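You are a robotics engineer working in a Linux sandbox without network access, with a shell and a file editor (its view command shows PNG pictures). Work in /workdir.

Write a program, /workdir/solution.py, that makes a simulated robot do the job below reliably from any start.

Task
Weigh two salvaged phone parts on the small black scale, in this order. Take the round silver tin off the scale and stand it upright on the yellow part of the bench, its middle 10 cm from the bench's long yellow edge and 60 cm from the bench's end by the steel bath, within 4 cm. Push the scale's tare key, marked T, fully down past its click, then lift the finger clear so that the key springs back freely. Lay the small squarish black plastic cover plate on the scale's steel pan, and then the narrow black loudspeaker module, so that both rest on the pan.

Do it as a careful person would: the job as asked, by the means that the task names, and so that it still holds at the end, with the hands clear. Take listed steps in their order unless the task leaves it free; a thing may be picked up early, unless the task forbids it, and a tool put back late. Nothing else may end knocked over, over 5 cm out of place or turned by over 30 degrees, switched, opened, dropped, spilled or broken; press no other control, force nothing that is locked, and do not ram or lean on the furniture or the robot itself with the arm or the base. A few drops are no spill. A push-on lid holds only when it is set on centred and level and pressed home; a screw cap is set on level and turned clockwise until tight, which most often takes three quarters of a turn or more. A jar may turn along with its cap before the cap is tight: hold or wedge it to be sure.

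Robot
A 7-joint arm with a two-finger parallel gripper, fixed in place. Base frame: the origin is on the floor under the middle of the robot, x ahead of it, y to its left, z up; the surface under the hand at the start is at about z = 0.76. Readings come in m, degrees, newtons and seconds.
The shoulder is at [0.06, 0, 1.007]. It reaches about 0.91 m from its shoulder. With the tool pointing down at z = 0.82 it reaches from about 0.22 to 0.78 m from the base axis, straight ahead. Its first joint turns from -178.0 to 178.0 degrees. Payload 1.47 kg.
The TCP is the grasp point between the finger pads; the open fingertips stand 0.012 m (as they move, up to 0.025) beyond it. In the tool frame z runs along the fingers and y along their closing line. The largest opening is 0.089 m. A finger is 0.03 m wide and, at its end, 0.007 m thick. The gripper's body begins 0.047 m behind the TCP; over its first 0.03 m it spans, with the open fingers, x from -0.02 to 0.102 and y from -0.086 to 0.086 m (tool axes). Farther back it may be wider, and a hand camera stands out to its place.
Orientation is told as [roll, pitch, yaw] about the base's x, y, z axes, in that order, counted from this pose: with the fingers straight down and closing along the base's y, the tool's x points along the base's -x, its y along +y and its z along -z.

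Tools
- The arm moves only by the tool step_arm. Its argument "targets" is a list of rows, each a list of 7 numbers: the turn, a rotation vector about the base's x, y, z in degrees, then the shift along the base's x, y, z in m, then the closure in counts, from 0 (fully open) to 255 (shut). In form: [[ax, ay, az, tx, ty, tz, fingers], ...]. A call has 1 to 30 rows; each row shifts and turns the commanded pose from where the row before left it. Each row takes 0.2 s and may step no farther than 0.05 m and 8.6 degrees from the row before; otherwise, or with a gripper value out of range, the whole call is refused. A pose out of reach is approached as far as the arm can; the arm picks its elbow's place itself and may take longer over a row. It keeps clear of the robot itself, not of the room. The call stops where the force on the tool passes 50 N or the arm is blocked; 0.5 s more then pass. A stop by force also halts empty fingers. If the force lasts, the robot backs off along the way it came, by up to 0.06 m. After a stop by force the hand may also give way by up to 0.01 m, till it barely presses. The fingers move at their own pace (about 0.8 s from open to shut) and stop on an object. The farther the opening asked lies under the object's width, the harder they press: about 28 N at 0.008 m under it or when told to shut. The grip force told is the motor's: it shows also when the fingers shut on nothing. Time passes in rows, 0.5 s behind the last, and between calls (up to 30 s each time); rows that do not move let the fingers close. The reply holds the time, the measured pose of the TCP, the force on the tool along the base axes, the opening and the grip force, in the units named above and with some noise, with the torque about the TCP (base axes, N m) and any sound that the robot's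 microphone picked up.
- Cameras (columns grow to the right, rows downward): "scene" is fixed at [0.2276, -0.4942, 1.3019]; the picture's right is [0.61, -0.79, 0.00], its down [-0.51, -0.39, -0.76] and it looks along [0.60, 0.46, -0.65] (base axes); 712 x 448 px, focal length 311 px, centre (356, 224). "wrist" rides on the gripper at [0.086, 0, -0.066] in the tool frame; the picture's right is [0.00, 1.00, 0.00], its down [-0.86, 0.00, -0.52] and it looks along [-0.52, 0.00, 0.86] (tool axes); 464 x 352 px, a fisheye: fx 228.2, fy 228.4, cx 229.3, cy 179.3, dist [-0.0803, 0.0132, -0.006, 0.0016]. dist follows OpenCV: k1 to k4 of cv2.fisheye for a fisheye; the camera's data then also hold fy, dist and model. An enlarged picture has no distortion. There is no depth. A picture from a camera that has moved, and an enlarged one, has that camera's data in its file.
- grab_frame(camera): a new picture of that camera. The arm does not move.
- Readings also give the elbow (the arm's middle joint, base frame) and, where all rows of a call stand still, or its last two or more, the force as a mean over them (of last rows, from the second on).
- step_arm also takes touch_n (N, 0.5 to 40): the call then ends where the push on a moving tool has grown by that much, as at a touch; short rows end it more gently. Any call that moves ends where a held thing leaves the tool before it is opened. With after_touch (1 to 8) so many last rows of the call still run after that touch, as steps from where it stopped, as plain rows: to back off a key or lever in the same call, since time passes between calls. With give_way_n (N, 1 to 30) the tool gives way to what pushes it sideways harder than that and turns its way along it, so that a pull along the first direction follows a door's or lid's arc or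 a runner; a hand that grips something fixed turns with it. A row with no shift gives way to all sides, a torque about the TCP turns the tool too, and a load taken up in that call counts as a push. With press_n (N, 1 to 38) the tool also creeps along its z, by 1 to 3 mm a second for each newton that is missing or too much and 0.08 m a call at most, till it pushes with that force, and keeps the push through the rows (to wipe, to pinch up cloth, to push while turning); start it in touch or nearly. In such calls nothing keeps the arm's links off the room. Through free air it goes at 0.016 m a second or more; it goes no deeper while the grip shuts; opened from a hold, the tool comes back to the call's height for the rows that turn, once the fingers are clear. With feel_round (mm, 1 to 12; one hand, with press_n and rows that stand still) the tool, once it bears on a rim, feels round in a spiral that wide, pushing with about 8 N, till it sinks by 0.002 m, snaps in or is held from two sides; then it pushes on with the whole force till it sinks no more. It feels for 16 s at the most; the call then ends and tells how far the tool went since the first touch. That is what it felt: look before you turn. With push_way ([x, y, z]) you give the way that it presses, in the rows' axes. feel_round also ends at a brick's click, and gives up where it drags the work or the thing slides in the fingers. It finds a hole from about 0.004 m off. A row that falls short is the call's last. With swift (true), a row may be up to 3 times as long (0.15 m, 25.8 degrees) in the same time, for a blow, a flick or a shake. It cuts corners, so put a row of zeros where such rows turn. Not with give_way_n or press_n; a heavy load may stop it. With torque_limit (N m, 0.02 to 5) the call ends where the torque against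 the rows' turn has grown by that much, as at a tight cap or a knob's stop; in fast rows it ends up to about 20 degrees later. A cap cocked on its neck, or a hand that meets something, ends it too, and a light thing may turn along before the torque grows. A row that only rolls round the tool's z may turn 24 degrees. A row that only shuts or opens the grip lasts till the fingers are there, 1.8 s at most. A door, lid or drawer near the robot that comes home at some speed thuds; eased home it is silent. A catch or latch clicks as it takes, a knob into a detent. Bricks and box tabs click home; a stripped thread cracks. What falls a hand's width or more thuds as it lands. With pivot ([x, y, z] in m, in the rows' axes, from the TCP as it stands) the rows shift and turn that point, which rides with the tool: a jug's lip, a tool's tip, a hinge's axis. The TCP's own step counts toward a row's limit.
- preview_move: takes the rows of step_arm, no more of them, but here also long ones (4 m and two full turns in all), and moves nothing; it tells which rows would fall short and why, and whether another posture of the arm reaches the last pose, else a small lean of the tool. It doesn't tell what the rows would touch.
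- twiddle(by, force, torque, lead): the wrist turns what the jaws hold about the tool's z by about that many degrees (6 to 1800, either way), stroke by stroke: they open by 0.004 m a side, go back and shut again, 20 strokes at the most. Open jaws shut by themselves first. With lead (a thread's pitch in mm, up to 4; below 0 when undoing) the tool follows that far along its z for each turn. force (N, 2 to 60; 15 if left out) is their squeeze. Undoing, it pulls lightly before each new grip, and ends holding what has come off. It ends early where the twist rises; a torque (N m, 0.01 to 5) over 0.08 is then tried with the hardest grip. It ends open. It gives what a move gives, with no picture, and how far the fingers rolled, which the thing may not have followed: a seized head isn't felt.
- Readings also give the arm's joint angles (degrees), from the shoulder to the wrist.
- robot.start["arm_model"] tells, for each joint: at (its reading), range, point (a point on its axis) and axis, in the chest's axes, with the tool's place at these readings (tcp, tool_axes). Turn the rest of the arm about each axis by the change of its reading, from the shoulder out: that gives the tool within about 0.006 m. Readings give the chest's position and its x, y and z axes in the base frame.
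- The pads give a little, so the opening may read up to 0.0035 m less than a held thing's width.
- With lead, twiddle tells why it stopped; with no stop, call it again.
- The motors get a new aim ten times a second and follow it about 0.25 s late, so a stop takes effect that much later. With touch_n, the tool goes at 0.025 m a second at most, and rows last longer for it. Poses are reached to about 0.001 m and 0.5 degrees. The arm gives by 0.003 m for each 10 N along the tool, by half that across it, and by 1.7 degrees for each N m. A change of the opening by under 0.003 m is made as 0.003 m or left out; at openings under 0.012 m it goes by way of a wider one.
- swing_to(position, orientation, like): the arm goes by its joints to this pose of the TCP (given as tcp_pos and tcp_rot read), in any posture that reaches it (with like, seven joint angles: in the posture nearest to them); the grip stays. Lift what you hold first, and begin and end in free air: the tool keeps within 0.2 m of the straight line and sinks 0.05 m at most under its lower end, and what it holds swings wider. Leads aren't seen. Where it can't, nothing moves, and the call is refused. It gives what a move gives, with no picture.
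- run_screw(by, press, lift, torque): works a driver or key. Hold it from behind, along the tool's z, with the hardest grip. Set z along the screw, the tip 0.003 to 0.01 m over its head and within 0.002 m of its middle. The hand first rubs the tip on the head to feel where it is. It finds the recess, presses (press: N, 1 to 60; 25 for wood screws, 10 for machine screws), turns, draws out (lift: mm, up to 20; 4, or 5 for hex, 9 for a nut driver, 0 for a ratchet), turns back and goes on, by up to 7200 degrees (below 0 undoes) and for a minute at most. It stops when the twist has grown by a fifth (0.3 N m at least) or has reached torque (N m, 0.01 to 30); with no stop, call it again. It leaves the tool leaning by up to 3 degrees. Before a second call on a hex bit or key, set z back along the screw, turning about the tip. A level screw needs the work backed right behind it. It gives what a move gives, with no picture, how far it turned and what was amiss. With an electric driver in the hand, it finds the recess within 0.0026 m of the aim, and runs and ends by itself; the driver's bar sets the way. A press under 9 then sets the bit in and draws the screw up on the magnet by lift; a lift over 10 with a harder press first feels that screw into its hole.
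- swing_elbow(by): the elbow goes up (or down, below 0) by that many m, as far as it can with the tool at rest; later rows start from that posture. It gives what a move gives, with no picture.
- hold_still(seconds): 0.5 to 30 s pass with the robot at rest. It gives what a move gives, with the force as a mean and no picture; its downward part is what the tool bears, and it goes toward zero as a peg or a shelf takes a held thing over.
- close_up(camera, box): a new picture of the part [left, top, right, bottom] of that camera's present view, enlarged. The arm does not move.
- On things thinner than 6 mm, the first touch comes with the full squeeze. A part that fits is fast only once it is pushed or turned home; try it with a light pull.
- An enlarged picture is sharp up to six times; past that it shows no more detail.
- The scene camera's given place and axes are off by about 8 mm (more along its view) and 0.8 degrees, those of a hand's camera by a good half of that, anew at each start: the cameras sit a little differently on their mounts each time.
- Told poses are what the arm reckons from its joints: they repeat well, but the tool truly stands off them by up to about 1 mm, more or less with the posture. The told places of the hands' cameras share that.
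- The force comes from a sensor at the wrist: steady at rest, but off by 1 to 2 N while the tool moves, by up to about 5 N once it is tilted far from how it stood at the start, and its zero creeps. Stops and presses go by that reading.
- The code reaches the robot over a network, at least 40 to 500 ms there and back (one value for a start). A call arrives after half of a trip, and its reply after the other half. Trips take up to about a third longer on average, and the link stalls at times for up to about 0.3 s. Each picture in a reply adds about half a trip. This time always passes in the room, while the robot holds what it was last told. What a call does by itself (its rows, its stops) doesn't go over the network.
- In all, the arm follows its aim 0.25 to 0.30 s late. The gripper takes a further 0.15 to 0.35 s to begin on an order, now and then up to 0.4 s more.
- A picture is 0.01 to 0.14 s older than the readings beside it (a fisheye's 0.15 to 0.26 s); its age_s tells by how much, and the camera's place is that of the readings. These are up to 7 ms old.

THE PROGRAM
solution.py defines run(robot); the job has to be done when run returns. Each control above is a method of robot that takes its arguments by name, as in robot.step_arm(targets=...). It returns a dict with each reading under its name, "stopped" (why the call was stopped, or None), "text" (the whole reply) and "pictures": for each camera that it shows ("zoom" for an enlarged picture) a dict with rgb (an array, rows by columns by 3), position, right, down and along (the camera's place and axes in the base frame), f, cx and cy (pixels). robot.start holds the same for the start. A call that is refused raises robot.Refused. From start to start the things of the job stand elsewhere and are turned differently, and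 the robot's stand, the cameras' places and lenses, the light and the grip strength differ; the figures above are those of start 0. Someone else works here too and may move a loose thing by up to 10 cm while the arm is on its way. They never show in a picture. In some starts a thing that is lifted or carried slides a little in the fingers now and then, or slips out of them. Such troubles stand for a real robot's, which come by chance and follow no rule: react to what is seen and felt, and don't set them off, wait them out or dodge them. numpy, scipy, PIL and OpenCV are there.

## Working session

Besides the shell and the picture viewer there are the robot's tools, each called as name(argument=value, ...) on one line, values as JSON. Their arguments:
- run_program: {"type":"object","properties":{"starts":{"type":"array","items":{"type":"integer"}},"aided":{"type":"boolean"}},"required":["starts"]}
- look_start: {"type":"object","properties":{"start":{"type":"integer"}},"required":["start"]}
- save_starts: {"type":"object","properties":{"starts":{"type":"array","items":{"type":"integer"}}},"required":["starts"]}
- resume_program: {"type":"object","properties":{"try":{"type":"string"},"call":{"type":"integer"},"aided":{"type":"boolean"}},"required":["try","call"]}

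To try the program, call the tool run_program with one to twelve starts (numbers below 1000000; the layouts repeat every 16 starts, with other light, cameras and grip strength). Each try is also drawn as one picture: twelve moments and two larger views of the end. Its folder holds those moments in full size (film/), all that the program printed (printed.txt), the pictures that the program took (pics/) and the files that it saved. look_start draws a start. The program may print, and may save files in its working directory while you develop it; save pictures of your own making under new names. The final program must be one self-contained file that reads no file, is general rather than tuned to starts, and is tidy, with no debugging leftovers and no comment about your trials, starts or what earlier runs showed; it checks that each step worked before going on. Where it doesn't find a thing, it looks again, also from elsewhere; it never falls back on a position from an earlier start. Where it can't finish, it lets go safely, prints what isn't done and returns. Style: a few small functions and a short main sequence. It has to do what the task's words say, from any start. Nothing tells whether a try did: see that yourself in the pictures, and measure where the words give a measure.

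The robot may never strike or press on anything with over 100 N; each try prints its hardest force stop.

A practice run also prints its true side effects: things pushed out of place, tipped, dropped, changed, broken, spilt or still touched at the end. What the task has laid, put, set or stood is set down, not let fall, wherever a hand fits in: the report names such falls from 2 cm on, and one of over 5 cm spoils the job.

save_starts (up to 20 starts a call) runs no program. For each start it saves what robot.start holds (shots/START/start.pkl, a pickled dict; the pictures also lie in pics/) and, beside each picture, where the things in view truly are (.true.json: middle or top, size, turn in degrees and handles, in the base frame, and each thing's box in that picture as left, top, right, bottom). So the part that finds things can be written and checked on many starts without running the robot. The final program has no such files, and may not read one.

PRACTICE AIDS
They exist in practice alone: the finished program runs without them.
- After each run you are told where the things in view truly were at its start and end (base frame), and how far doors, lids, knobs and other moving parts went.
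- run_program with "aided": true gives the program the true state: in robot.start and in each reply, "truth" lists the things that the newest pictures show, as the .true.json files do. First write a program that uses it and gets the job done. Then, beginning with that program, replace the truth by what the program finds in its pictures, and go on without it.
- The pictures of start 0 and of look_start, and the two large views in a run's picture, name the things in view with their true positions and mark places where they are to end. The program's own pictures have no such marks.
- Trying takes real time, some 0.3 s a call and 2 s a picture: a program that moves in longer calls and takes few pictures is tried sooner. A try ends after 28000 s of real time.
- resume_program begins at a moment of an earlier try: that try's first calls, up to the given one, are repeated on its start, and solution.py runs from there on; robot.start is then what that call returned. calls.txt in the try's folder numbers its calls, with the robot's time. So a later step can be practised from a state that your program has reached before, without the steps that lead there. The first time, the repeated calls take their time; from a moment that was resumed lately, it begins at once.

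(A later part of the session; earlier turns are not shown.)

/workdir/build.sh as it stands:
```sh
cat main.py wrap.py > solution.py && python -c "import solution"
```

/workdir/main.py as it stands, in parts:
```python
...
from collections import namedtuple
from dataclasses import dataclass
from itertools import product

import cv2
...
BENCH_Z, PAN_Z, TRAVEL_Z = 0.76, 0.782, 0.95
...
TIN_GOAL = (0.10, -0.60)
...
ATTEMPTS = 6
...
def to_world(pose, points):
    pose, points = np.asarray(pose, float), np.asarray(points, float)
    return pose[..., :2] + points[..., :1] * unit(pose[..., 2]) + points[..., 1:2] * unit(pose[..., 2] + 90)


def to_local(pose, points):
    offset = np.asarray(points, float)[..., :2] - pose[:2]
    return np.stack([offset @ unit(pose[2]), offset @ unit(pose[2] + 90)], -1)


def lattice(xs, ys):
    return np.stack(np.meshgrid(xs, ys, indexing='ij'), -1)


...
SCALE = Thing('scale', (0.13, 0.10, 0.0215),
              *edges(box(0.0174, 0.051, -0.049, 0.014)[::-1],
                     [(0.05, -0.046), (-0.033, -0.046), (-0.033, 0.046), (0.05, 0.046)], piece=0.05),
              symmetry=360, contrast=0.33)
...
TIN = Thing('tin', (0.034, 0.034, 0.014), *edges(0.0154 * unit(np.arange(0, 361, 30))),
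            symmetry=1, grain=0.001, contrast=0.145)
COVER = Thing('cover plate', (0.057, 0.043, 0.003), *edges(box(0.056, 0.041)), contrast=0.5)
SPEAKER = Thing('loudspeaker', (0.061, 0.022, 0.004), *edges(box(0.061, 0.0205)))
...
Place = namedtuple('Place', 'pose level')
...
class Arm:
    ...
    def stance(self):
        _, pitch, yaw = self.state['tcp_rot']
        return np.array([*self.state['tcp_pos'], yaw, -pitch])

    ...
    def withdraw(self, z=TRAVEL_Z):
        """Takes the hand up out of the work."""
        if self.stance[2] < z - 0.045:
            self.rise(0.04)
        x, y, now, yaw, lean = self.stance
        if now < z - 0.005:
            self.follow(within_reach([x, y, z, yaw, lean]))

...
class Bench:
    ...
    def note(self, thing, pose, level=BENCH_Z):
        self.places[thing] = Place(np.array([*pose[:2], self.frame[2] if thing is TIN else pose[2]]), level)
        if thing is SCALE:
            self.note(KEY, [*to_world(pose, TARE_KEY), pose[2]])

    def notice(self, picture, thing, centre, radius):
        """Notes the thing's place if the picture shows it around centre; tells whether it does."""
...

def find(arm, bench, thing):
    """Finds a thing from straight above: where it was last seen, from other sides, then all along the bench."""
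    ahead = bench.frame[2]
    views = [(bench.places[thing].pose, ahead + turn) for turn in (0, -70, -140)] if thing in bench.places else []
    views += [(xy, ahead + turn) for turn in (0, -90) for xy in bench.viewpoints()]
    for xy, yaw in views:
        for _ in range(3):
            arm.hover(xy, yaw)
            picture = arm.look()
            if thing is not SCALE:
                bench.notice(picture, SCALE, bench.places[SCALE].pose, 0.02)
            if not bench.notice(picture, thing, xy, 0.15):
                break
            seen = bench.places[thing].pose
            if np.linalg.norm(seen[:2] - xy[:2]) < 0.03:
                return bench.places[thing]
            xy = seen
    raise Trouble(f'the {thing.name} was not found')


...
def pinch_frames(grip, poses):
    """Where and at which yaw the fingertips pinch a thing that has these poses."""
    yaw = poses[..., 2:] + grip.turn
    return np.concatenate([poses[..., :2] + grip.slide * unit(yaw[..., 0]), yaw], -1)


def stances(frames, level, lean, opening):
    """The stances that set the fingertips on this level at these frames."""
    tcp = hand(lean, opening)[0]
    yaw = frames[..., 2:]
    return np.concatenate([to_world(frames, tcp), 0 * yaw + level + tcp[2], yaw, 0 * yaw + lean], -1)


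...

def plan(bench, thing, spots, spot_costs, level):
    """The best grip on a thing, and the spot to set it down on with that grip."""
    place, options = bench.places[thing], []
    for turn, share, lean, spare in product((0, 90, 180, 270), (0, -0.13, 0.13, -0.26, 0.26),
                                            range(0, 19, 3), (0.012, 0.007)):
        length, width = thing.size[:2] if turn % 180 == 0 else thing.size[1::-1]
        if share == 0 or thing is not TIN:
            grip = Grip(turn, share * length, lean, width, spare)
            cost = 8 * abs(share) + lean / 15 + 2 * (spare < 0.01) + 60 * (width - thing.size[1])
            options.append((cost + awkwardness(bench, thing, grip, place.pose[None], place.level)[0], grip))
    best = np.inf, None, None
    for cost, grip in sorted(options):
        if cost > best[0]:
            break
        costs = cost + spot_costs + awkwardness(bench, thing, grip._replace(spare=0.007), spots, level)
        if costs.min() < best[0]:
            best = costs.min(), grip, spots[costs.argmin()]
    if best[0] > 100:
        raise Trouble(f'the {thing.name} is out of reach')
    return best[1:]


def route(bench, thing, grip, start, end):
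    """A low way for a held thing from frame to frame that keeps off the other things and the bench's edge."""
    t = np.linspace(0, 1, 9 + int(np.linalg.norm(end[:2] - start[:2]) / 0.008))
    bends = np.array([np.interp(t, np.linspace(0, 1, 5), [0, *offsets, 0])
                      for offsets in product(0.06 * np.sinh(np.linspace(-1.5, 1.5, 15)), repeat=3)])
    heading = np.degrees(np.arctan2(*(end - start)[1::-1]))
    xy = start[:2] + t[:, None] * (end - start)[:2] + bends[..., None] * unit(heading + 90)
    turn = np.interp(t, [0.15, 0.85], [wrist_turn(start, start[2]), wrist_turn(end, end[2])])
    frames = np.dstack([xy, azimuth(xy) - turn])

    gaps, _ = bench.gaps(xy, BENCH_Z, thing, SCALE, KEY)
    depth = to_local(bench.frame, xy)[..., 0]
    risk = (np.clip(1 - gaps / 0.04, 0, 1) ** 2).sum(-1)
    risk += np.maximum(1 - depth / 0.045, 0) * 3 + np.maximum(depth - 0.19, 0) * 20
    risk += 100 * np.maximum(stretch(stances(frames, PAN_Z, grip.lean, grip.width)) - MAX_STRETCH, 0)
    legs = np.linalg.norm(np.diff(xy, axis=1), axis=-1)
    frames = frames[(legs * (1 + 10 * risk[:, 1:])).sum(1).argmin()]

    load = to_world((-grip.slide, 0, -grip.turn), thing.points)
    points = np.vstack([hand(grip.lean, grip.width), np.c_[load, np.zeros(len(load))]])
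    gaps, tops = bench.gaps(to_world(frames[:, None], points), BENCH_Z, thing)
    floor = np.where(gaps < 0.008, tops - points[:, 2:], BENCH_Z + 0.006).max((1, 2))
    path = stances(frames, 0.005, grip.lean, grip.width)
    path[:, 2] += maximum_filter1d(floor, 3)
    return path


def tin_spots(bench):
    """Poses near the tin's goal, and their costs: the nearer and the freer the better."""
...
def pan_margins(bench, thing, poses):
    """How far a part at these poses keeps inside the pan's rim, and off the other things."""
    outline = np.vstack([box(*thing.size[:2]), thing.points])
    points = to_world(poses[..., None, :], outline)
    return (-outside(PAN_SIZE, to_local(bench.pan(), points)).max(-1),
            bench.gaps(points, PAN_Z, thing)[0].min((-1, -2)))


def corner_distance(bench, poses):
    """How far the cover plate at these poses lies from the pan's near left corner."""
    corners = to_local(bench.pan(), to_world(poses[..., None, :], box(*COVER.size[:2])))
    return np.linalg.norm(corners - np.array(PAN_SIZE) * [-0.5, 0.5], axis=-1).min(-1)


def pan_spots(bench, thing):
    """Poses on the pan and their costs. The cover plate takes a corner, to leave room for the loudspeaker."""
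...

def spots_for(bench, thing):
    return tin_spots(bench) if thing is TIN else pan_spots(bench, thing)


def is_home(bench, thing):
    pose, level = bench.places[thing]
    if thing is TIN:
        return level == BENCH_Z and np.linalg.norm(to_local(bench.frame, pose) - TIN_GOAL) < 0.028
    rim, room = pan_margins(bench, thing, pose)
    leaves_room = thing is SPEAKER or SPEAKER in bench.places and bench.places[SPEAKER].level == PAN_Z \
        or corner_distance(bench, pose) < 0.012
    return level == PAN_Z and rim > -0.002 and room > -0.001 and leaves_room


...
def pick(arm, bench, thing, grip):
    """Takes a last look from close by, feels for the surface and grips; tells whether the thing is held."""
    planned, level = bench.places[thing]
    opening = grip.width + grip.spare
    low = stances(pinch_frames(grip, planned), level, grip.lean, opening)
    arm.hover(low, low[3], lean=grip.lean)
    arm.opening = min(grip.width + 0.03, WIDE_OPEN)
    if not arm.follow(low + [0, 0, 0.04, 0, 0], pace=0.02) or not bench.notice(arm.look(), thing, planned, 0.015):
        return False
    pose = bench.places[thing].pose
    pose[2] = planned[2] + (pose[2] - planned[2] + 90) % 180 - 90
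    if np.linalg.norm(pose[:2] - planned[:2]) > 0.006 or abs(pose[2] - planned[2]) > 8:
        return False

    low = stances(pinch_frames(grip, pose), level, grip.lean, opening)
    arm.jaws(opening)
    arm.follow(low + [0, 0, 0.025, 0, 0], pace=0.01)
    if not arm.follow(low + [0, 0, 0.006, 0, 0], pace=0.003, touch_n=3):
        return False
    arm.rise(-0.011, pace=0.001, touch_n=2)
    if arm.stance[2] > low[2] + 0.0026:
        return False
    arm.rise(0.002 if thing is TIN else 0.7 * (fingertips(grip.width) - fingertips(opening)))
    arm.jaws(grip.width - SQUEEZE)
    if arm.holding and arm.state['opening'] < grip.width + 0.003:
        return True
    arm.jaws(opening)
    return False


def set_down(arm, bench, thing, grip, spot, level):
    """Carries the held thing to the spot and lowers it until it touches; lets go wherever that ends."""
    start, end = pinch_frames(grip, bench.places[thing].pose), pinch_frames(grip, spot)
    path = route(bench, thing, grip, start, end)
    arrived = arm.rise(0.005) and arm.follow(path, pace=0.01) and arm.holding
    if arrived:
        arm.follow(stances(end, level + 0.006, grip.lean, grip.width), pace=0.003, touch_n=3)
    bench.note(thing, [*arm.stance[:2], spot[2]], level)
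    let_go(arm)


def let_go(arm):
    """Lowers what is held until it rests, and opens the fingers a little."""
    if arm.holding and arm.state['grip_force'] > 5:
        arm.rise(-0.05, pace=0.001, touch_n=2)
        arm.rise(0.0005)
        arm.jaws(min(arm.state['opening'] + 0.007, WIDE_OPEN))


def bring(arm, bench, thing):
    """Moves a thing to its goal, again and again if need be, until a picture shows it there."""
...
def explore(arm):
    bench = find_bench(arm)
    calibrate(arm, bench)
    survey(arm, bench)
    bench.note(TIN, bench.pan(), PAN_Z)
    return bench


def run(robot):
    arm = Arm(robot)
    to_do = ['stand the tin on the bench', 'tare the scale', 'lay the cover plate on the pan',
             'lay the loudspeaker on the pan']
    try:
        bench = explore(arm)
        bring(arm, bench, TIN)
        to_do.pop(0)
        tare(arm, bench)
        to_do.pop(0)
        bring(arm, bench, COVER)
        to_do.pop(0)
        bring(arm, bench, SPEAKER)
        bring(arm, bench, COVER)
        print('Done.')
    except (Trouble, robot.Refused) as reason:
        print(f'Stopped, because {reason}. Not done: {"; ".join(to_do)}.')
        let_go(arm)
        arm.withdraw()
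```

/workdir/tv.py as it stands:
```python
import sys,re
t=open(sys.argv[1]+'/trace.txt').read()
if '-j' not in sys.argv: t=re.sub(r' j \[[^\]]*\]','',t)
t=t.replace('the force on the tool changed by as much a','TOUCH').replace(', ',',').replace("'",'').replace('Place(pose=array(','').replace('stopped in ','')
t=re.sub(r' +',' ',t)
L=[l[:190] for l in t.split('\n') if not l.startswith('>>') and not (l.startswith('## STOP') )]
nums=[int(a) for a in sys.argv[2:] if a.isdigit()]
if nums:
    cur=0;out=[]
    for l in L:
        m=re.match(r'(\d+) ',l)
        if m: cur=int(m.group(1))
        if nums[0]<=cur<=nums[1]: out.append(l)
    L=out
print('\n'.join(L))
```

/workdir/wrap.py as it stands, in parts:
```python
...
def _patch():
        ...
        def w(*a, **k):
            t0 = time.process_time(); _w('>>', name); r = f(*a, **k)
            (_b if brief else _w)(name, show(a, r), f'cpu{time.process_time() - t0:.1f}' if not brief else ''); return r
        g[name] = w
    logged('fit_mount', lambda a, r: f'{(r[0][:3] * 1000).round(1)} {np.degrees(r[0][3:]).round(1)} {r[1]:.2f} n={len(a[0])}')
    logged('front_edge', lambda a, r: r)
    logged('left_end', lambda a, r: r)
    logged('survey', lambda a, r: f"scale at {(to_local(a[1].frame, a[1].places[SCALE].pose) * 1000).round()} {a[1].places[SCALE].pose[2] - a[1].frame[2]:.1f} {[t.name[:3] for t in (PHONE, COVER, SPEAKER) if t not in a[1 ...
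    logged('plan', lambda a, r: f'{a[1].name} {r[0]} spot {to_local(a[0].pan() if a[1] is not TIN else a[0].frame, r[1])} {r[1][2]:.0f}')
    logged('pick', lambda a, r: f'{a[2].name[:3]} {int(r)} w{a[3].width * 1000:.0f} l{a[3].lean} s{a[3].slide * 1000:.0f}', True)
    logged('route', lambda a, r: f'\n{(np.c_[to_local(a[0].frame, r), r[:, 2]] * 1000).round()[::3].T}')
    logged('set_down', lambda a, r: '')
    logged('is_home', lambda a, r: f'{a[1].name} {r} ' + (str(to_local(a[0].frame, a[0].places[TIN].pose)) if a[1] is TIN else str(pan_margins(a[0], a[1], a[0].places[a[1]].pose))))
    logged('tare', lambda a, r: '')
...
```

```bash
cd /workdir && python tv.py runs/010_start24 66 100; echo ======; python tv.py runs/010_start18 60 86
```

```text
66 step_ 5 93.6 [0.0145,0.6457,0.9499] [-0.1,0.2,46.1] F [-0.1,0.0,0.1] o 0.0 20.2 
tare cpu0.1
67 step_ 19 98.0 [0.4648,0.3906,0.9498] [-0.2,-0.3,32.4] F [-0.5,0.3,0.2] o 0.0888 0.0 
68 LOOK
 see scale 0.02 False [0.0] 
 see cover plate 0.15 True [0.86,b0.97] [0.4631,0.3885,9.4322]),level=0.76) err [ 2.1 -1.5] 0.9 z [0.76,0.763] tilt 0
is_home cover plate False (np.float64(-0.5230143897137919),np.float64(0.27028253849023115)) cpu0.0
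plan cover plate Grip(turn=0,slide=0.0,lean=6,width=0.043,spare=0.012) spot [-0.014 0.02 ] 46 cpu0.2
69 step_ 5 100.0 [0.4637,0.3881,0.9496] [0.3,-5.9,9.3] F [-0.1,-0.1,0.3] o 0.0888 0.0 
70 step_ 8 102.3 [0.4645,0.3891,0.8224] [-0.2,-6.0,9.5] F [-0.4,-0.1,0.4] o 0.0729 0.1 
71 LOOK
 see cover plate 0.015 True [0.98,b0.97] [ 0.4618, 0.3885,10.4041]),level=0.76) err [ 0.8 -1.5] 1.9 z [0.76,0.763] tilt 0
72 step_ 1 103.6 [0.4645,0.3891,0.8236] [-0.2,-6.0,9.5] F [-0.2,0.0,0.1] o 0.0549 0.0 
73 step_ 3 105.0 [0.463,0.3887,0.8075] [-0.1,-6.0,10.5] F [-0.1,0.2,-0.1] o 0.0549 0.0 
74 step_ 8 {touch_n: 3} 107.3 [0.463,0.3887,0.7896] [-0.2,-6.0,10.5] F [0.0,0.2,0.3] o 0.0549 0.0 
75 step_ 11 {touch_n: 2} 109.5 [0.4632,0.3889,0.7829] [-0.1,-6.0,10.5] F [-0.1,-0.2,0.1] o 0.0549 0.0 row 8: TOUCH 
76 step_ 1 110.3 [0.463,0.3887,0.7839] [-0.1,-6.0,10.5] F [-0.3,-0.2,0.1] o 0.0549 0.1 
77 step_ 1 111.8 [0.4632,0.3886,0.785] [0.3,-5.9,10.5] F [0.0,-0.2,2.4] o 0.0423 23.2 
## pick cov 1 w43 l6 s0 
route 
[[ 176. 167. 158. 149. 139. 130. 121. 112. 103. 95. 86. 78. 69. 62. 59. 56. 53. 50. 47. 44. 50. 59. 68. 77. 86. 95.]
 [-912. -892. -871. -850. -830. -809. -788. -767. -747. -726. -705. -684. -663. -642. -621. -599. -578. -556. -535. -513. -490. -467. -444. -421. -398. -374.]
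 [ 796. 796. 796. 796. 796. 796. 796. 796. 796. 796. 796. 796. 796. 804. 804. 804. 804. 804. 796. 796. 796. 811. 813. 813. 813. 813.]] cpu0.2
78 step_ 1 112.8 [0.4631,0.3887,0.7891] [0.3,-5.9,10.5] F [0.0,0.0,-0.1] o 0.0423 23.8 
79 step_ 30 115.7 [0.3579,0.4265,0.7966] [-0.1,-6.4,20.7] F [0.0,0.0,0.1] o 0.0327 0.1 row 12: the held thing left the tool 
set_down cpu0.2
80 step_ 4 117.1 [0.358,0.4263,0.8372] [-0.1,-6.3,20.7] F [-0.1,0.1,0.0] o 0.0327 0.1 
81 step_ 5 118.8 [0.358,0.4263,0.9494] [-0.2,-6.3,20.6] F [-0.1,0.0,-0.1] o 0.0327 0.1 
82 step_ 5 120.4 [0.358,0.4261,0.9494] [0.4,0.0,43.1] F [0.3,0.3,0.1] o 0.0888 0.1 
83 LOOK
 see scale 0.02 False [0.0] 
 see cover plate 0.15 True [0.83,b0.97] [ 0.3876, 0.4126,17.8238]),level=0.76) err [ 1.6 -0.4] 0.3 z [0.76,0.763] tilt 0
84 step_ 3 121.8 [0.3874,0.4127,0.9506] [0.0,0.1,39.8] F [0.1,0.1,0.2] o 0.0888 0.0 
85 LOOK
 see scale 0.02 False [0.0] 
 see cover plate 0.15 True [0.87,b0.97] [ 0.3868, 0.4125,18.305 ]),level=0.76) err [ 0.8 -0.5] 0.8 z [0.76,0.763] tilt 0
is_home cover plate False (np.float64(-0.4489426090896591),np.float64(0.23119070899934144)) cpu0.0
plan cover plate Grip(turn=0,slide=0.0,lean=6,width=0.043,spare=0.012) spot [-0.014 0.02 ] 46 cpu0.2
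86 step_ 5 123.9 [0.3881,0.4135,0.9503] [0.0,-6.2,18.1] F [-0.2,0.0,0.1] o 0.0888 0.0 
87 step_ 8 126.1 [0.3884,0.413,0.8228] [-0.1,-6.0,18.1] F [-0.3,0.4,0.4] o 0.0735 0.0 
88 LOOK
 see cover plate 0.015 True [0.91,b0.97] [ 0.3859, 0.4117,18.8495]),level=0.76) err [-0.1 -1.3] 1.3 z [0.76,0.763] tilt 0
89 step_ 1 127.5 [0.3884,0.4131,0.8228] [-0.1,-6.0,18.1] F [-0.1,0.3,0.2] o 0.0549 0.0 
90 step_ 3 128.7 [0.3872,0.4115,0.8076] [-0.2,-5.9,19.1] F [0.0,0.1,0.2] o 0.0549 0.0 
91 step_ 8 {touch_n: 3} 130.9 [0.3871,0.4123,0.7896] [-0.1,-6.0,18.6] F [0.0,0.0,0.3] o 0.0549 0.0 
92 step_ 11 {touch_n: 2} 133.3 [0.3871,0.4123,0.7831] [-0.1,-5.9,18.6] F [0.0,-0.3,0.5] o 0.0549 0.1 row 9: TOUCH 
93 step_ 1 134.1 [0.3871,0.4122,0.784] [-0.1,-5.9,18.6] F [0.3,-0.1,0.2] o 0.0549 0.0 
94 step_ 1 135.4 [0.3874,0.4124,0.785] [-0.2,-6.0,18.6] F [0.4,0.2,2.4] o 0.0423 23.7 
## pick cov 1 w43 l6 s0 
route 
[[ 140. 128. 116. 105. 93. 81. 71. 66. 61. 56. 51. 45. 47. 51. 56. 61. 65. 70. 75. 81. 87. 92. 98.]
 [-842. -821. -801. -780. -760. -739. -719. -698. -677. -655. -634. -613. -592. -570. -548. -526. -505. -483. -461. -439. -417. -395. -374.]
 [ 796. 796. 796. 796. 796. 796. 796. 796. 796. 801. 804. 804. 804. 804. 804. 796. 796. 796. 813. 813. 813. 813. 813.]] cpu0.2
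95 step_ 1 136.4 [0.3867,0.412,0.789] [-0.1,-5.9,18.6] F [-0.2,0.2,-0.4] o 0.0423 24.2 
96 step_ 30 143.0 [0.1352,0.5314,0.8042] [0.2,-6.2,40.8] F [-0.2,-0.2,-0.2] o 0.0423 23.5 
97 step_ 25 148.6 [0.0149,0.7216,0.8116] [-0.2,-6.3,46.6] F [-0.3,0.3,0.0] o 0.042 22.9 
98 step_ 2 {touch_n: 3} 149.7 [0.0143,0.7211,0.813] [0.5,-6.0,46.0] F [0.1,-0.1,-0.3] o 0.042 22.9 
99 step_ 30 {touch_n: 2} 152.1 [0.0141,0.7209,0.8073] [0.5,-6.0,46.1] F [-0.1,0.3,0.6] o 0.042 24.0 row 9: TOUCH 
100 step_ 1 152.9 [0.0142,0.721,0.8073] [0.5,-6.0,46.1] F [0.0,0.1,0.2] o 0.042 23.4 
======
60 step_ 5 86.8 [0.0491,0.611,0.9502] [0.0,0.3,45.8] F [0.0,0.3,-0.1] o 0.0 17.8 
tare cpu0.1
61 step_ 15 90.4 [0.4125,0.4382,0.9499] [0.1,-0.1,39.4] F [-0.2,0.3,-0.3] o 0.0887 0.1 
62 LOOK
 see scale 0.02 False [0.0] 
 see cover plate 0.15 True [0.99,b0.97] [ 0.4117, 0.4382,157.0509]),level=0.76) err [-1.3 0.2] 1.6 z [0.76,0.763] tilt 0
is_home cover plate False (np.float64(-0.4004900613619135),np.float64(0.16688491142901496)) cpu0.0
plan cover plate Grip(turn=180,slide=0.0,lean=0,width=0.043,spare=0.012) spot [-0.014 0.02 ] 226 cpu0.1
63 step_ 10 93.5 [0.4112,0.4389,0.949] [-0.2,-0.2,-23.2] F [-0.2,0.3,-0.2] o 0.0887 0.0 
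64 step_ 8 95.7 [0.4113,0.4379,0.8221] [-0.2,-0.1,-23.1] F [-0.2,0.1,-0.3] o 0.0728 0.0 
65 LOOK
 see cover plate 0.015 False [0.08] 
## pick cov 0 w43 l0 s0 
66 step_ 4 97.3 [0.412,0.4376,0.8627] [-0.2,-0.2,-23.1] F [-0.3,0.5,-0.4] o 0.0728 0.0 
67 step_ 4 98.7 [0.4125,0.4381,0.9497] [0.2,0.2,-23.2] F [-0.2,0.1,-0.5] o 0.0728 0.0 
68 step_ 10 101.4 [0.4108,0.438,0.9493] [0.1,-0.2,39.7] F [-0.1,0.0,-0.5] o 0.0887 0.0 
69 LOOK
 see scale 0.02 False [0.0] 
 see cover plate 0.15 True [1.02,b1.00] [ 0.4936, 0.471 ,160.2213]),level=0.76) err [-3.4 1. ] 0.7 z [0.76,0.763] tilt 0
70 step_ 4 102.9 [0.4937,0.4715,0.9494] [-0.1,0.2,35.4] F [0.0,0.3,-0.4] o 0.0887 0.1 
71 LOOK
 see scale 0.02 False [0.0] 
 see cover plate 0.15 True [0.99,b0.97] [ 0.4963, 0.4703,160.3425]),level=0.76) err [-0.7 0.3] 0.8 z [0.76,0.763] tilt 0
is_home cover plate False (np.float64(-0.44813587608193906),np.float64(0.13954619235721358)) cpu0.0
plan cover plate Grip(turn=180,slide=0.0,lean=0,width=0.043,spare=0.012) spot [-0.014 0.02 ] 226 cpu0.1
72 step_ 9 105.7 [0.496,0.4709,0.951] [0.0,0.1,-19.9] F [-0.1,0.2,-0.1] o 0.0887 0.1 
73 step_ 8 108.0 [0.4962,0.47,0.8216] [0.0,0.1,-19.8] F [0.0,0.3,0.1] o 0.0728 0.1 
74 LOOK
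 see cover plate 0.015 True [0.97,b1.00] [ 0.4949, 0.4698,159.6732]),level=0.76) err [-2.1 -0.2] 0.2 z [0.76,0.763] tilt 0
75 step_ 1 109.5 [0.4964,0.4698,0.8216] [0.0,0.1,-19.9] F [0.0,0.2,0.0] o 0.0548 0.0 
76 step_ 3 110.7 [0.4946,0.4694,0.8063] [0.0,0.1,-19.8] F [-0.2,0.1,-0.2] o 0.0548 0.0 
77 step_ 8 {touch_n: 3} 112.9 [0.4945,0.4702,0.7883] [-0.3,-0.3,-20.3] F [-0.3,0.2,0.1] o 0.0548 0.0 
78 step_ 11 {touch_n: 2} 115.2 [0.4949,0.4708,0.7823] [-0.3,-0.3,-20.4] F [0.1,0.0,0.1] o 0.0548 0.4 row 8: TOUCH 
79 step_ 1 116.0 [0.4949,0.4705,0.7831] [-0.3,-0.3,-20.3] F [-0.2,0.0,0.0] o 0.0548 0.0 
80 step_ 1 117.2 [0.4949,0.4706,0.7842] [-0.2,-0.5,-20.6] F [-0.5,-0.2,1.8] o 0.0423 18.5 
## pick cov 1 w43 l0 s0 
route 
[[ 262. 234. 206. 178. 150. 122. 103. 113. 123. 132. 142. 152. 147. 128. 109. 90. 71. 52. 54. 63. 73. 82. 92. 101.]
 [-825. -812. -798. -785. -772. -759. -743. -716. -690. -664. -638. -612. -591. -575. -559. -542. -526. -510. -486. -460. -434. -408. -382. -356.]
 [ 795. 795. 795. 795. 795. 795. 795. 795. 795. 795. 803. 803. 803. 803. 803. 803. 795. 795. 795. 812. 812. 812. 812. 810.]] cpu0.2
81 step_ 1 118.2 [0.4945,0.4705,0.788] [-0.2,-0.4,-20.5] F [-0.2,0.1,-0.5] o 0.0423 19.0 
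82 step_ 30 119.8 [0.4522,0.4535,0.7948] [0.3,0.3,-18.4] F [-0.1,0.0,0.0] o 0.0328 0.1 row 6: the held thing left the tool 
set_down cpu0.2
83 step_ 4 121.2 [0.4518,0.4535,0.835] [0.3,0.3,-18.4] F [-0.3,0.0,-0.2] o 0.0328 0.1 
84 step_ 5 122.8 [0.4518,0.4536,0.9501] [0.0,0.2,-18.5] F [-0.1,0.1,-0.3] o 0.0328 0.1 
85 step_ 9 125.2 [0.4518,0.4536,0.9499] [-0.1,0.1,37.3] F [-0.3,-0.1,-0.1] o 0.0887 0.1 
86 LOOK
 see scale 0.02 False [0.0] 
 see cover plate 0.15 True [0.93,b0.97] [ 0.4716, 0.4531,172.4116]),level=0.76) err [-2.4 0.1] 0.9 z [0.76,0.763] tilt 0
is_home cover plate False (np.float64(-0.4395158406100698),np.float64(0.1545373268898812)) cpu0.0
plan cover plate Grip(turn=180,slide=0.0,lean=0,width=0.043,spare=0.012) spot [-0.014 0.02 ] 226 cpu0.1
```

View /workdir/runs/010_start24/film.png

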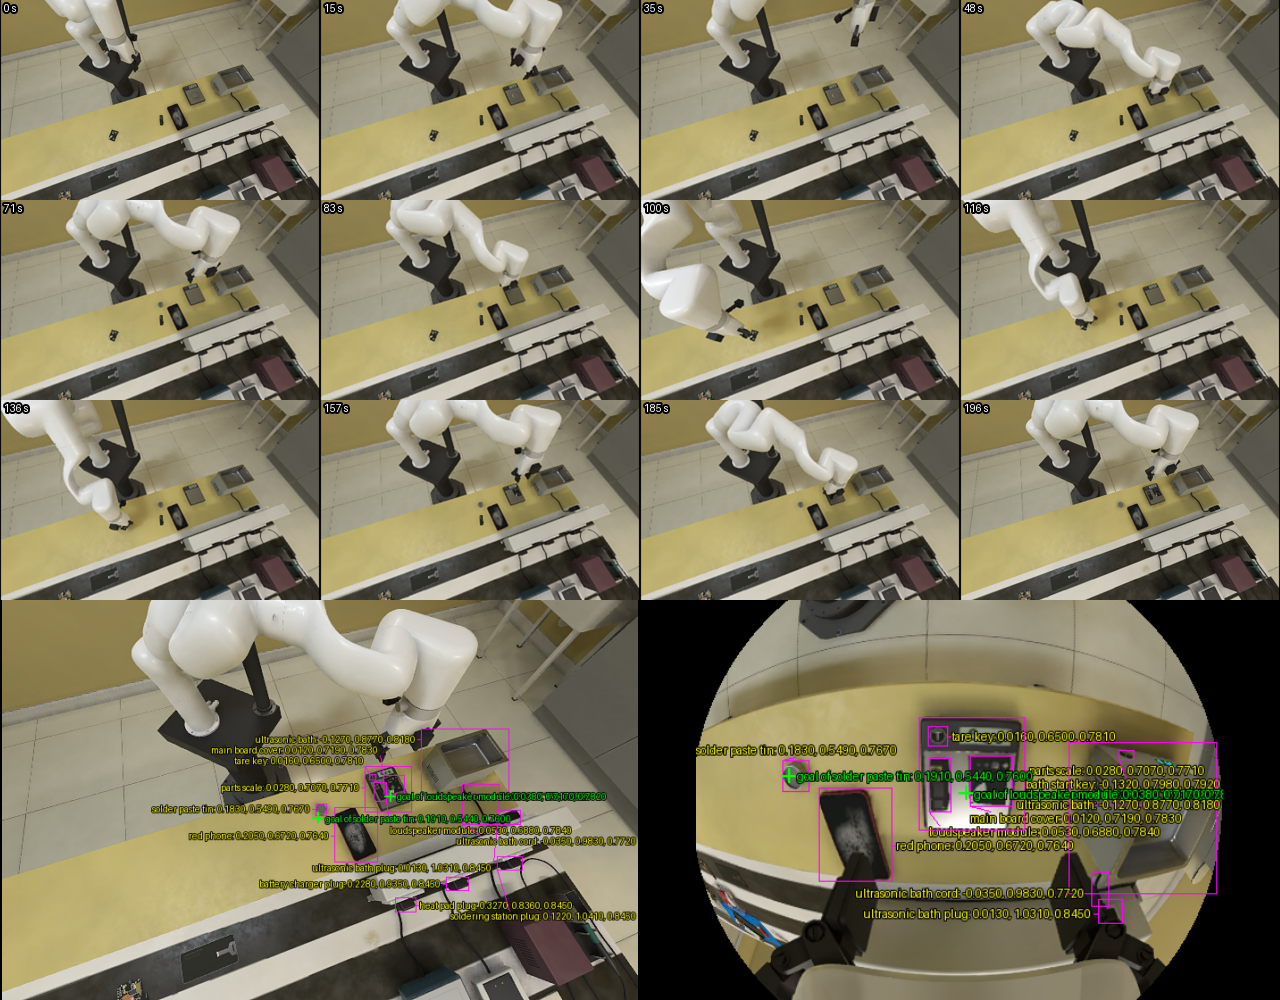

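```bash
cd /workdir && ls runs/010_start24 && cat runs/010_start24/printed.txt | head -40; python tv.py runs/010_start24 48 66; cat logs.py data.py
```

```text
calls.txt
film
film.png
log.pkl
pics
printed.txt
solution.py
trace.txt
Done.
survey scale at [ 102. -376.] -1.0   | pick tin 1 w34 l6 s0  | pick cov 1 w43 l6 s0  | STOP 79 stopped in row 12: the held thing left the tool | pick cov 1 w43 l6 s0  | pick lou 1 w22 l0 s0  t 196.2
48 LOOK
 see scale 0.02 True [0.37,b0.83] [ 0.0256, 0.7035,45.5554]),level=0.76) err [-2.4 -3.5] 0.6 z [0.76,0.782] tilt 0
 see tin 0.15 True [0.28,b1.00,0.04] [ 0.1837, 0.5489,45.75 ]),level=0.76) err [ 0.7 -0.1] -89.2 z [0.76,0.774] tilt 0
is_home tin True [ 0.0964 -0.6006] cpu0.0
49 step_ 8 70.7 [0.026,0.6838,0.9503] [-0.1,0.1,45.7] F [-0.2,0.1,-0.1] o 0.0888 0.0 
50 LOOK
 see scale 0.15 True [0.6,b1.00] [ 0.0278, 0.7064,46.2706]),level=0.76) err [-0.2 -0.6] 1.3 z [0.76,0.782] tilt 0
51 step_ 1 72.9 [0.0266,0.6832,0.9505] [0.0,0.1,45.7] F [0.3,0.3,-0.6] o 0.0 19.9 
52 step_ 7 75.0 [0.014,0.6456,0.8474] [-0.2,0.2,46.2] F [-0.1,0.1,0.0] o 0.0 20.2 
53 step_ 11 {touch_n: 3} 77.8 [0.0145,0.646,0.8102] [0.3,0.1,46.2] F [0.0,0.2,0.0] o 0.0 20.1 
54 hold_ 0 78.8 [0.0145,0.6461,0.8105] [0.3,0.1,46.2] F [0.2,0.2,0.1] o 0.0 20.1 
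55 step_ 8 81.1 [0.0146,0.6463,0.806] [0.3,0.0,46.2] F [0.1,0.1,1.1] o 0.0 22.6 
56 hold_ 0 82.2 [0.0146,0.6463,0.8059] [0.3,0.0,46.2] F [0.0,0.5,1.3] o 0.0 22.5 [heard: click]
57 step_ 2 83.2 [0.0145,0.6464,0.8051] [0.3,0.1,46.2] F [0.1,-0.3,1.7] o 0.0 22.1 
58 hold_ 0 84.2 [0.0145,0.6464,0.8051] [0.3,0.1,46.2] F [0.1,-0.1,1.5] o 0.0 22.2 
59 step_ 2 85.3 [0.0145,0.6464,0.8051] [0.3,0.0,46.2] F [0.0,-0.6,2.7] o 0.0 22.0 
60 hold_ 0 86.3 [0.0145,0.6464,0.8051] [0.3,0.0,46.2] F [0.0,-0.4,2.4] o 0.0 22.2 
61 step_ 2 87.4 [0.0145,0.6464,0.8051] [0.3,0.0,46.2] F [0.0,-1.3,4.0] o 0.0 22.1 
62 hold_ 0 88.4 [0.0145,0.6465,0.8051] [0.3,0.0,46.2] F [0.0,-1.2,3.9] o 0.0 21.9 
63 step_ 2 89.5 [0.0144,0.6465,0.805] [0.3,0.0,46.2] F [0.2,-2.2,5.5] o 0.0 22.3 
64 hold_ 0 90.5 [0.0144,0.6466,0.805] [0.3,0.0,46.2] F [0.2,-2.2,5.4] o 0.0 22.1 
65 step_ 4 92.0 [0.0141,0.6462,0.8418] [0.3,0.0,46.2] F [0.0,0.0,0.3] o 0.0 19.9 
66 step_ 5 93.6 [0.0145,0.6457,0.9499] [-0.1,0.2,46.1] F [-0.1,0.0,0.1] o 0.0 20.2 
tare cpu0.1
import pickle,glob,numpy as np,cv2
def logs(pat='runs/005_start*/log.pkl'):
    return {f.split('/')[1]:pickle.load(open(f,'rb')) for f in sorted(glob.glob(pat))}
def tr(e,name):
    for t in e['truth']:
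        if t['name']==name: return t
def montage(ims,cols,path='o.png'):
    h=max(i.shape[0] for i in ims);w=max(i.shape[1] for i in ims)
    rows=-(-len(ims)//cols);M=np.zeros((rows*h,cols*w,3),np.uint8)
    for k,i in enumerate(ims):
        if i.ndim==2: i=np.dstack([i]*3)
        M[k//cols*h:k//cols*h+i.shape[0],k%cols*w:k%cols*w+i.shape[1]]=i
    cv2.imwrite(path,M)
from logs import *
import main as M
def entries(pats=('runs/007*','runs/008*')):
    for pat in pats:
        for f in sorted(glob.glob(pat+'/log.pkl')):
            l=pickle.load(open(f,'rb')); known={}
            if not l or l[0]['truth'] is None: continue
            mount=l[-1]['mount']
            for e in l:
                for t in e['truth']: known.setdefault(t['name'],t)
            for e in l:
                for t in e['truth']: known[t['name']]=t
                yield f.split('/')[1]+':'+str(e['n']),M.remount(e['pic'],mount),dict(known)
def tcp_of(pic):
    a=M.axes(pic); z=.86*a[2]-.52*a[1]; x=-.52*a[2]-.86*a[1]
    return pic['position']-.086*x+.066*z
```

```bash
cd /workdir && cp main.py main_v2.py && python - <<'E'
s=open('main.py').read()
def rep(a,b):
    global s
    assert s.count(a)==1,(s.count(a),a)
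    s=s.replace(a,b)
rep("""            if thing is not SCALE:
                bench.notice(picture, SCALE, bench.places[SCALE].pose, 0.02)
""","""            if thing is not SCALE and distance(xy, bench.places[SCALE].pose) < 0.07:
                bench.notice(picture, SCALE, xy, 0.15)
""")
rep("""            if np.linalg.norm(seen[:2] - xy[:2]) < 0.03:""","""            if distance(seen, xy) < 0.03:""")
rep("""def lattice(xs, ys):""","""def distance(a, b):
    return np.linalg.norm(a[:2] - b[:2])


def lattice(xs, ys):""")
rep("""    if np.linalg.norm(pose[:2] - planned[:2]) > 0.006 or""","""    if distance(pose, planned) > 0.006 or""")
rep("""9 + int(np.linalg.norm(end[:2] - start[:2]) / 0.008))""","""9 + int(distance(start, end) / 0.008))""")
rep("""        return level == BENCH_Z and np.linalg.norm(to_local(bench.frame, pose) - TIN_GOAL) < 0.028
    rim, room = pan_margins(bench, thing, pose)
    leaves_room = thing is SPEAKER or SPEAKER in bench.places and bench.places[SPEAKER].level == PAN_Z \\
        or corner_distance(bench, pose) < 0.012
    return level == PAN_Z and rim > -0.002 and room > -0.001 and leaves_room
""","""        return level == BENCH_Z and distance(pose, to_world(bench.frame, TIN_GOAL)) < 0.028
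    rim, room = pan_margins(bench, thing, pose)
    speaker_to_come = SPEAKER not in bench.places or bench.places[SPEAKER].level != PAN_Z
    if thing is COVER and speaker_to_come and corner_distance(bench, pose) > 0.012:
        return False
    return level == PAN_Z and rim > -0.002 and room > -0.001
""")
rep('''def plan(bench, thing, spots, spot_costs, level):
    """The best grip on a thing, and the spot to set it down on with that grip."""
    place, options = bench.places[thing], []
''','''def plan(bench, thing, failed):
    """The best grip on a thing, unlike those that failed, and the place to set it down with that grip."""
    place, options = bench.places[thing], []
    spots, spot_costs, level = tin_spots(bench) if thing is TIN else pan_spots(bench, thing)
''')
rep("""            cost = 8 * abs(share) + lean / 15 + 2 * (spare < 0.01) + 60 * (width - thing.size[1])
""","""            cost = 8 * abs(share) + lean / 15 + 2 * (spare < 0.01) + 60 * (width - thing.size[1])
            cost += sum(1.5 * (other.turn == turn) + 1.5 * (other[:2] == grip[:2]) for other in failed)
""")
rep("""            best = costs.min(), grip, spots[costs.argmin()]
""","""            best = costs.min(), grip, Place(spots[costs.argmin()], level)
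""")
rep("""def spots_for(bench, thing):
    return tin_spots(bench) if thing is TIN else pan_spots(bench, thing)


""","")
rep('''def set_down(arm, bench, thing, grip, spot, level):
    """Carries the held thing to the spot and lowers it until it touches; lets go wherever that ends."""
    start, end = pinch_frames(grip, bench.places[thing].pose), pinch_frames(grip, spot)
''','''def set_down(arm, bench, thing, grip, goal):
    """Carries the held thing to the goal and lowers it until it touches; lets go wherever that ends."""
    start, end = pinch_frames(grip, bench.places[thing].pose), pinch_frames(grip, goal.pose)
''')
rep("""stances(end, level + 0.006, grip.lean""","""stances(end, goal.level + 0.006, grip.lean""")
rep("""    bench.note(thing, [*arm.stance[:2], spot[2]], level)""","""    bench.note(thing, [*arm.stance[:2], goal.pose[2]], goal.level)""")
rep("""    find(arm, bench, thing)
    for _ in range(ATTEMPTS):
        if is_home(bench, thing):
            return
        spots, costs, level = spots_for(bench, thing)
        grip, spot = plan(bench, thing, spots, costs, level)
        if pick(arm, bench, thing, grip):
            set_down(arm, bench, thing, grip, spot, level)
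        arm.withdraw()
        find(arm, bench, thing)
""","""    pose, failed = find(arm, bench, thing).pose, []
    for _ in range(ATTEMPTS):
        if is_home(bench, thing):
            return
        grip, goal = plan(bench, thing, failed)
        if pick(arm, bench, thing, grip):
            set_down(arm, bench, thing, grip, goal)
        arm.withdraw()
        before, pose = pose, find(arm, bench, thing).pose
        failed = [*failed, grip] if distance(before, pose) < 0.01 else []
""")
i=s.index('def run(robot):')
s=s[:i]+'''def confirm(arm, bench):
    """Takes a last look at what was set down earlier, and puts it right if it has been moved."""
    for thing in (COVER, TIN):
        bring(arm, bench, thing)


def run(robot):
    arm = Arm(robot)
    to_do = [('stand the tin on the bench', partial(bring, thing=TIN)),
             ('tare the scale', tare),
             ('lay the cover plate on the pan', partial(bring, thing=COVER)),
             ('lay the loudspeaker on the pan', partial(bring, thing=SPEAKER)),
             ('confirm that all is still in place', confirm)]
    try:
        bench = explore(arm)
        while to_do:
            _, step = to_do[0]
            step(arm, bench)
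            to_do.pop(0)
        print('Done.')
    except (Trouble, robot.Refused) as reason:
        print(f'Stopped: {reason}. Not done: {"; ".join(name for name, _ in to_do)}.')
        let_go(arm)
        arm.withdraw()
'''
rep("from dataclasses import dataclass\n","from dataclasses import dataclass\nfrom functools import partial\n")
open('main.py','w').write(s)
w=open('wrap.py').read()
w=w.replace("r[1])} {r[1][2]:.0f}","r[1].pose)} {r[1].pose[2]:.0f}")
open('wrap.py','w').write(w)
E
grep -n "logged('plan'" wrap.py; sh build.sh
```

```text
60:    logged('plan', lambda a, r: f'{a[1].name} {r[0]} spot {to_local(a[0].pan() if a[1] is not TIN else a[0].frame, r[1].pose)} {r[1].pose[2]:.0f}')
```

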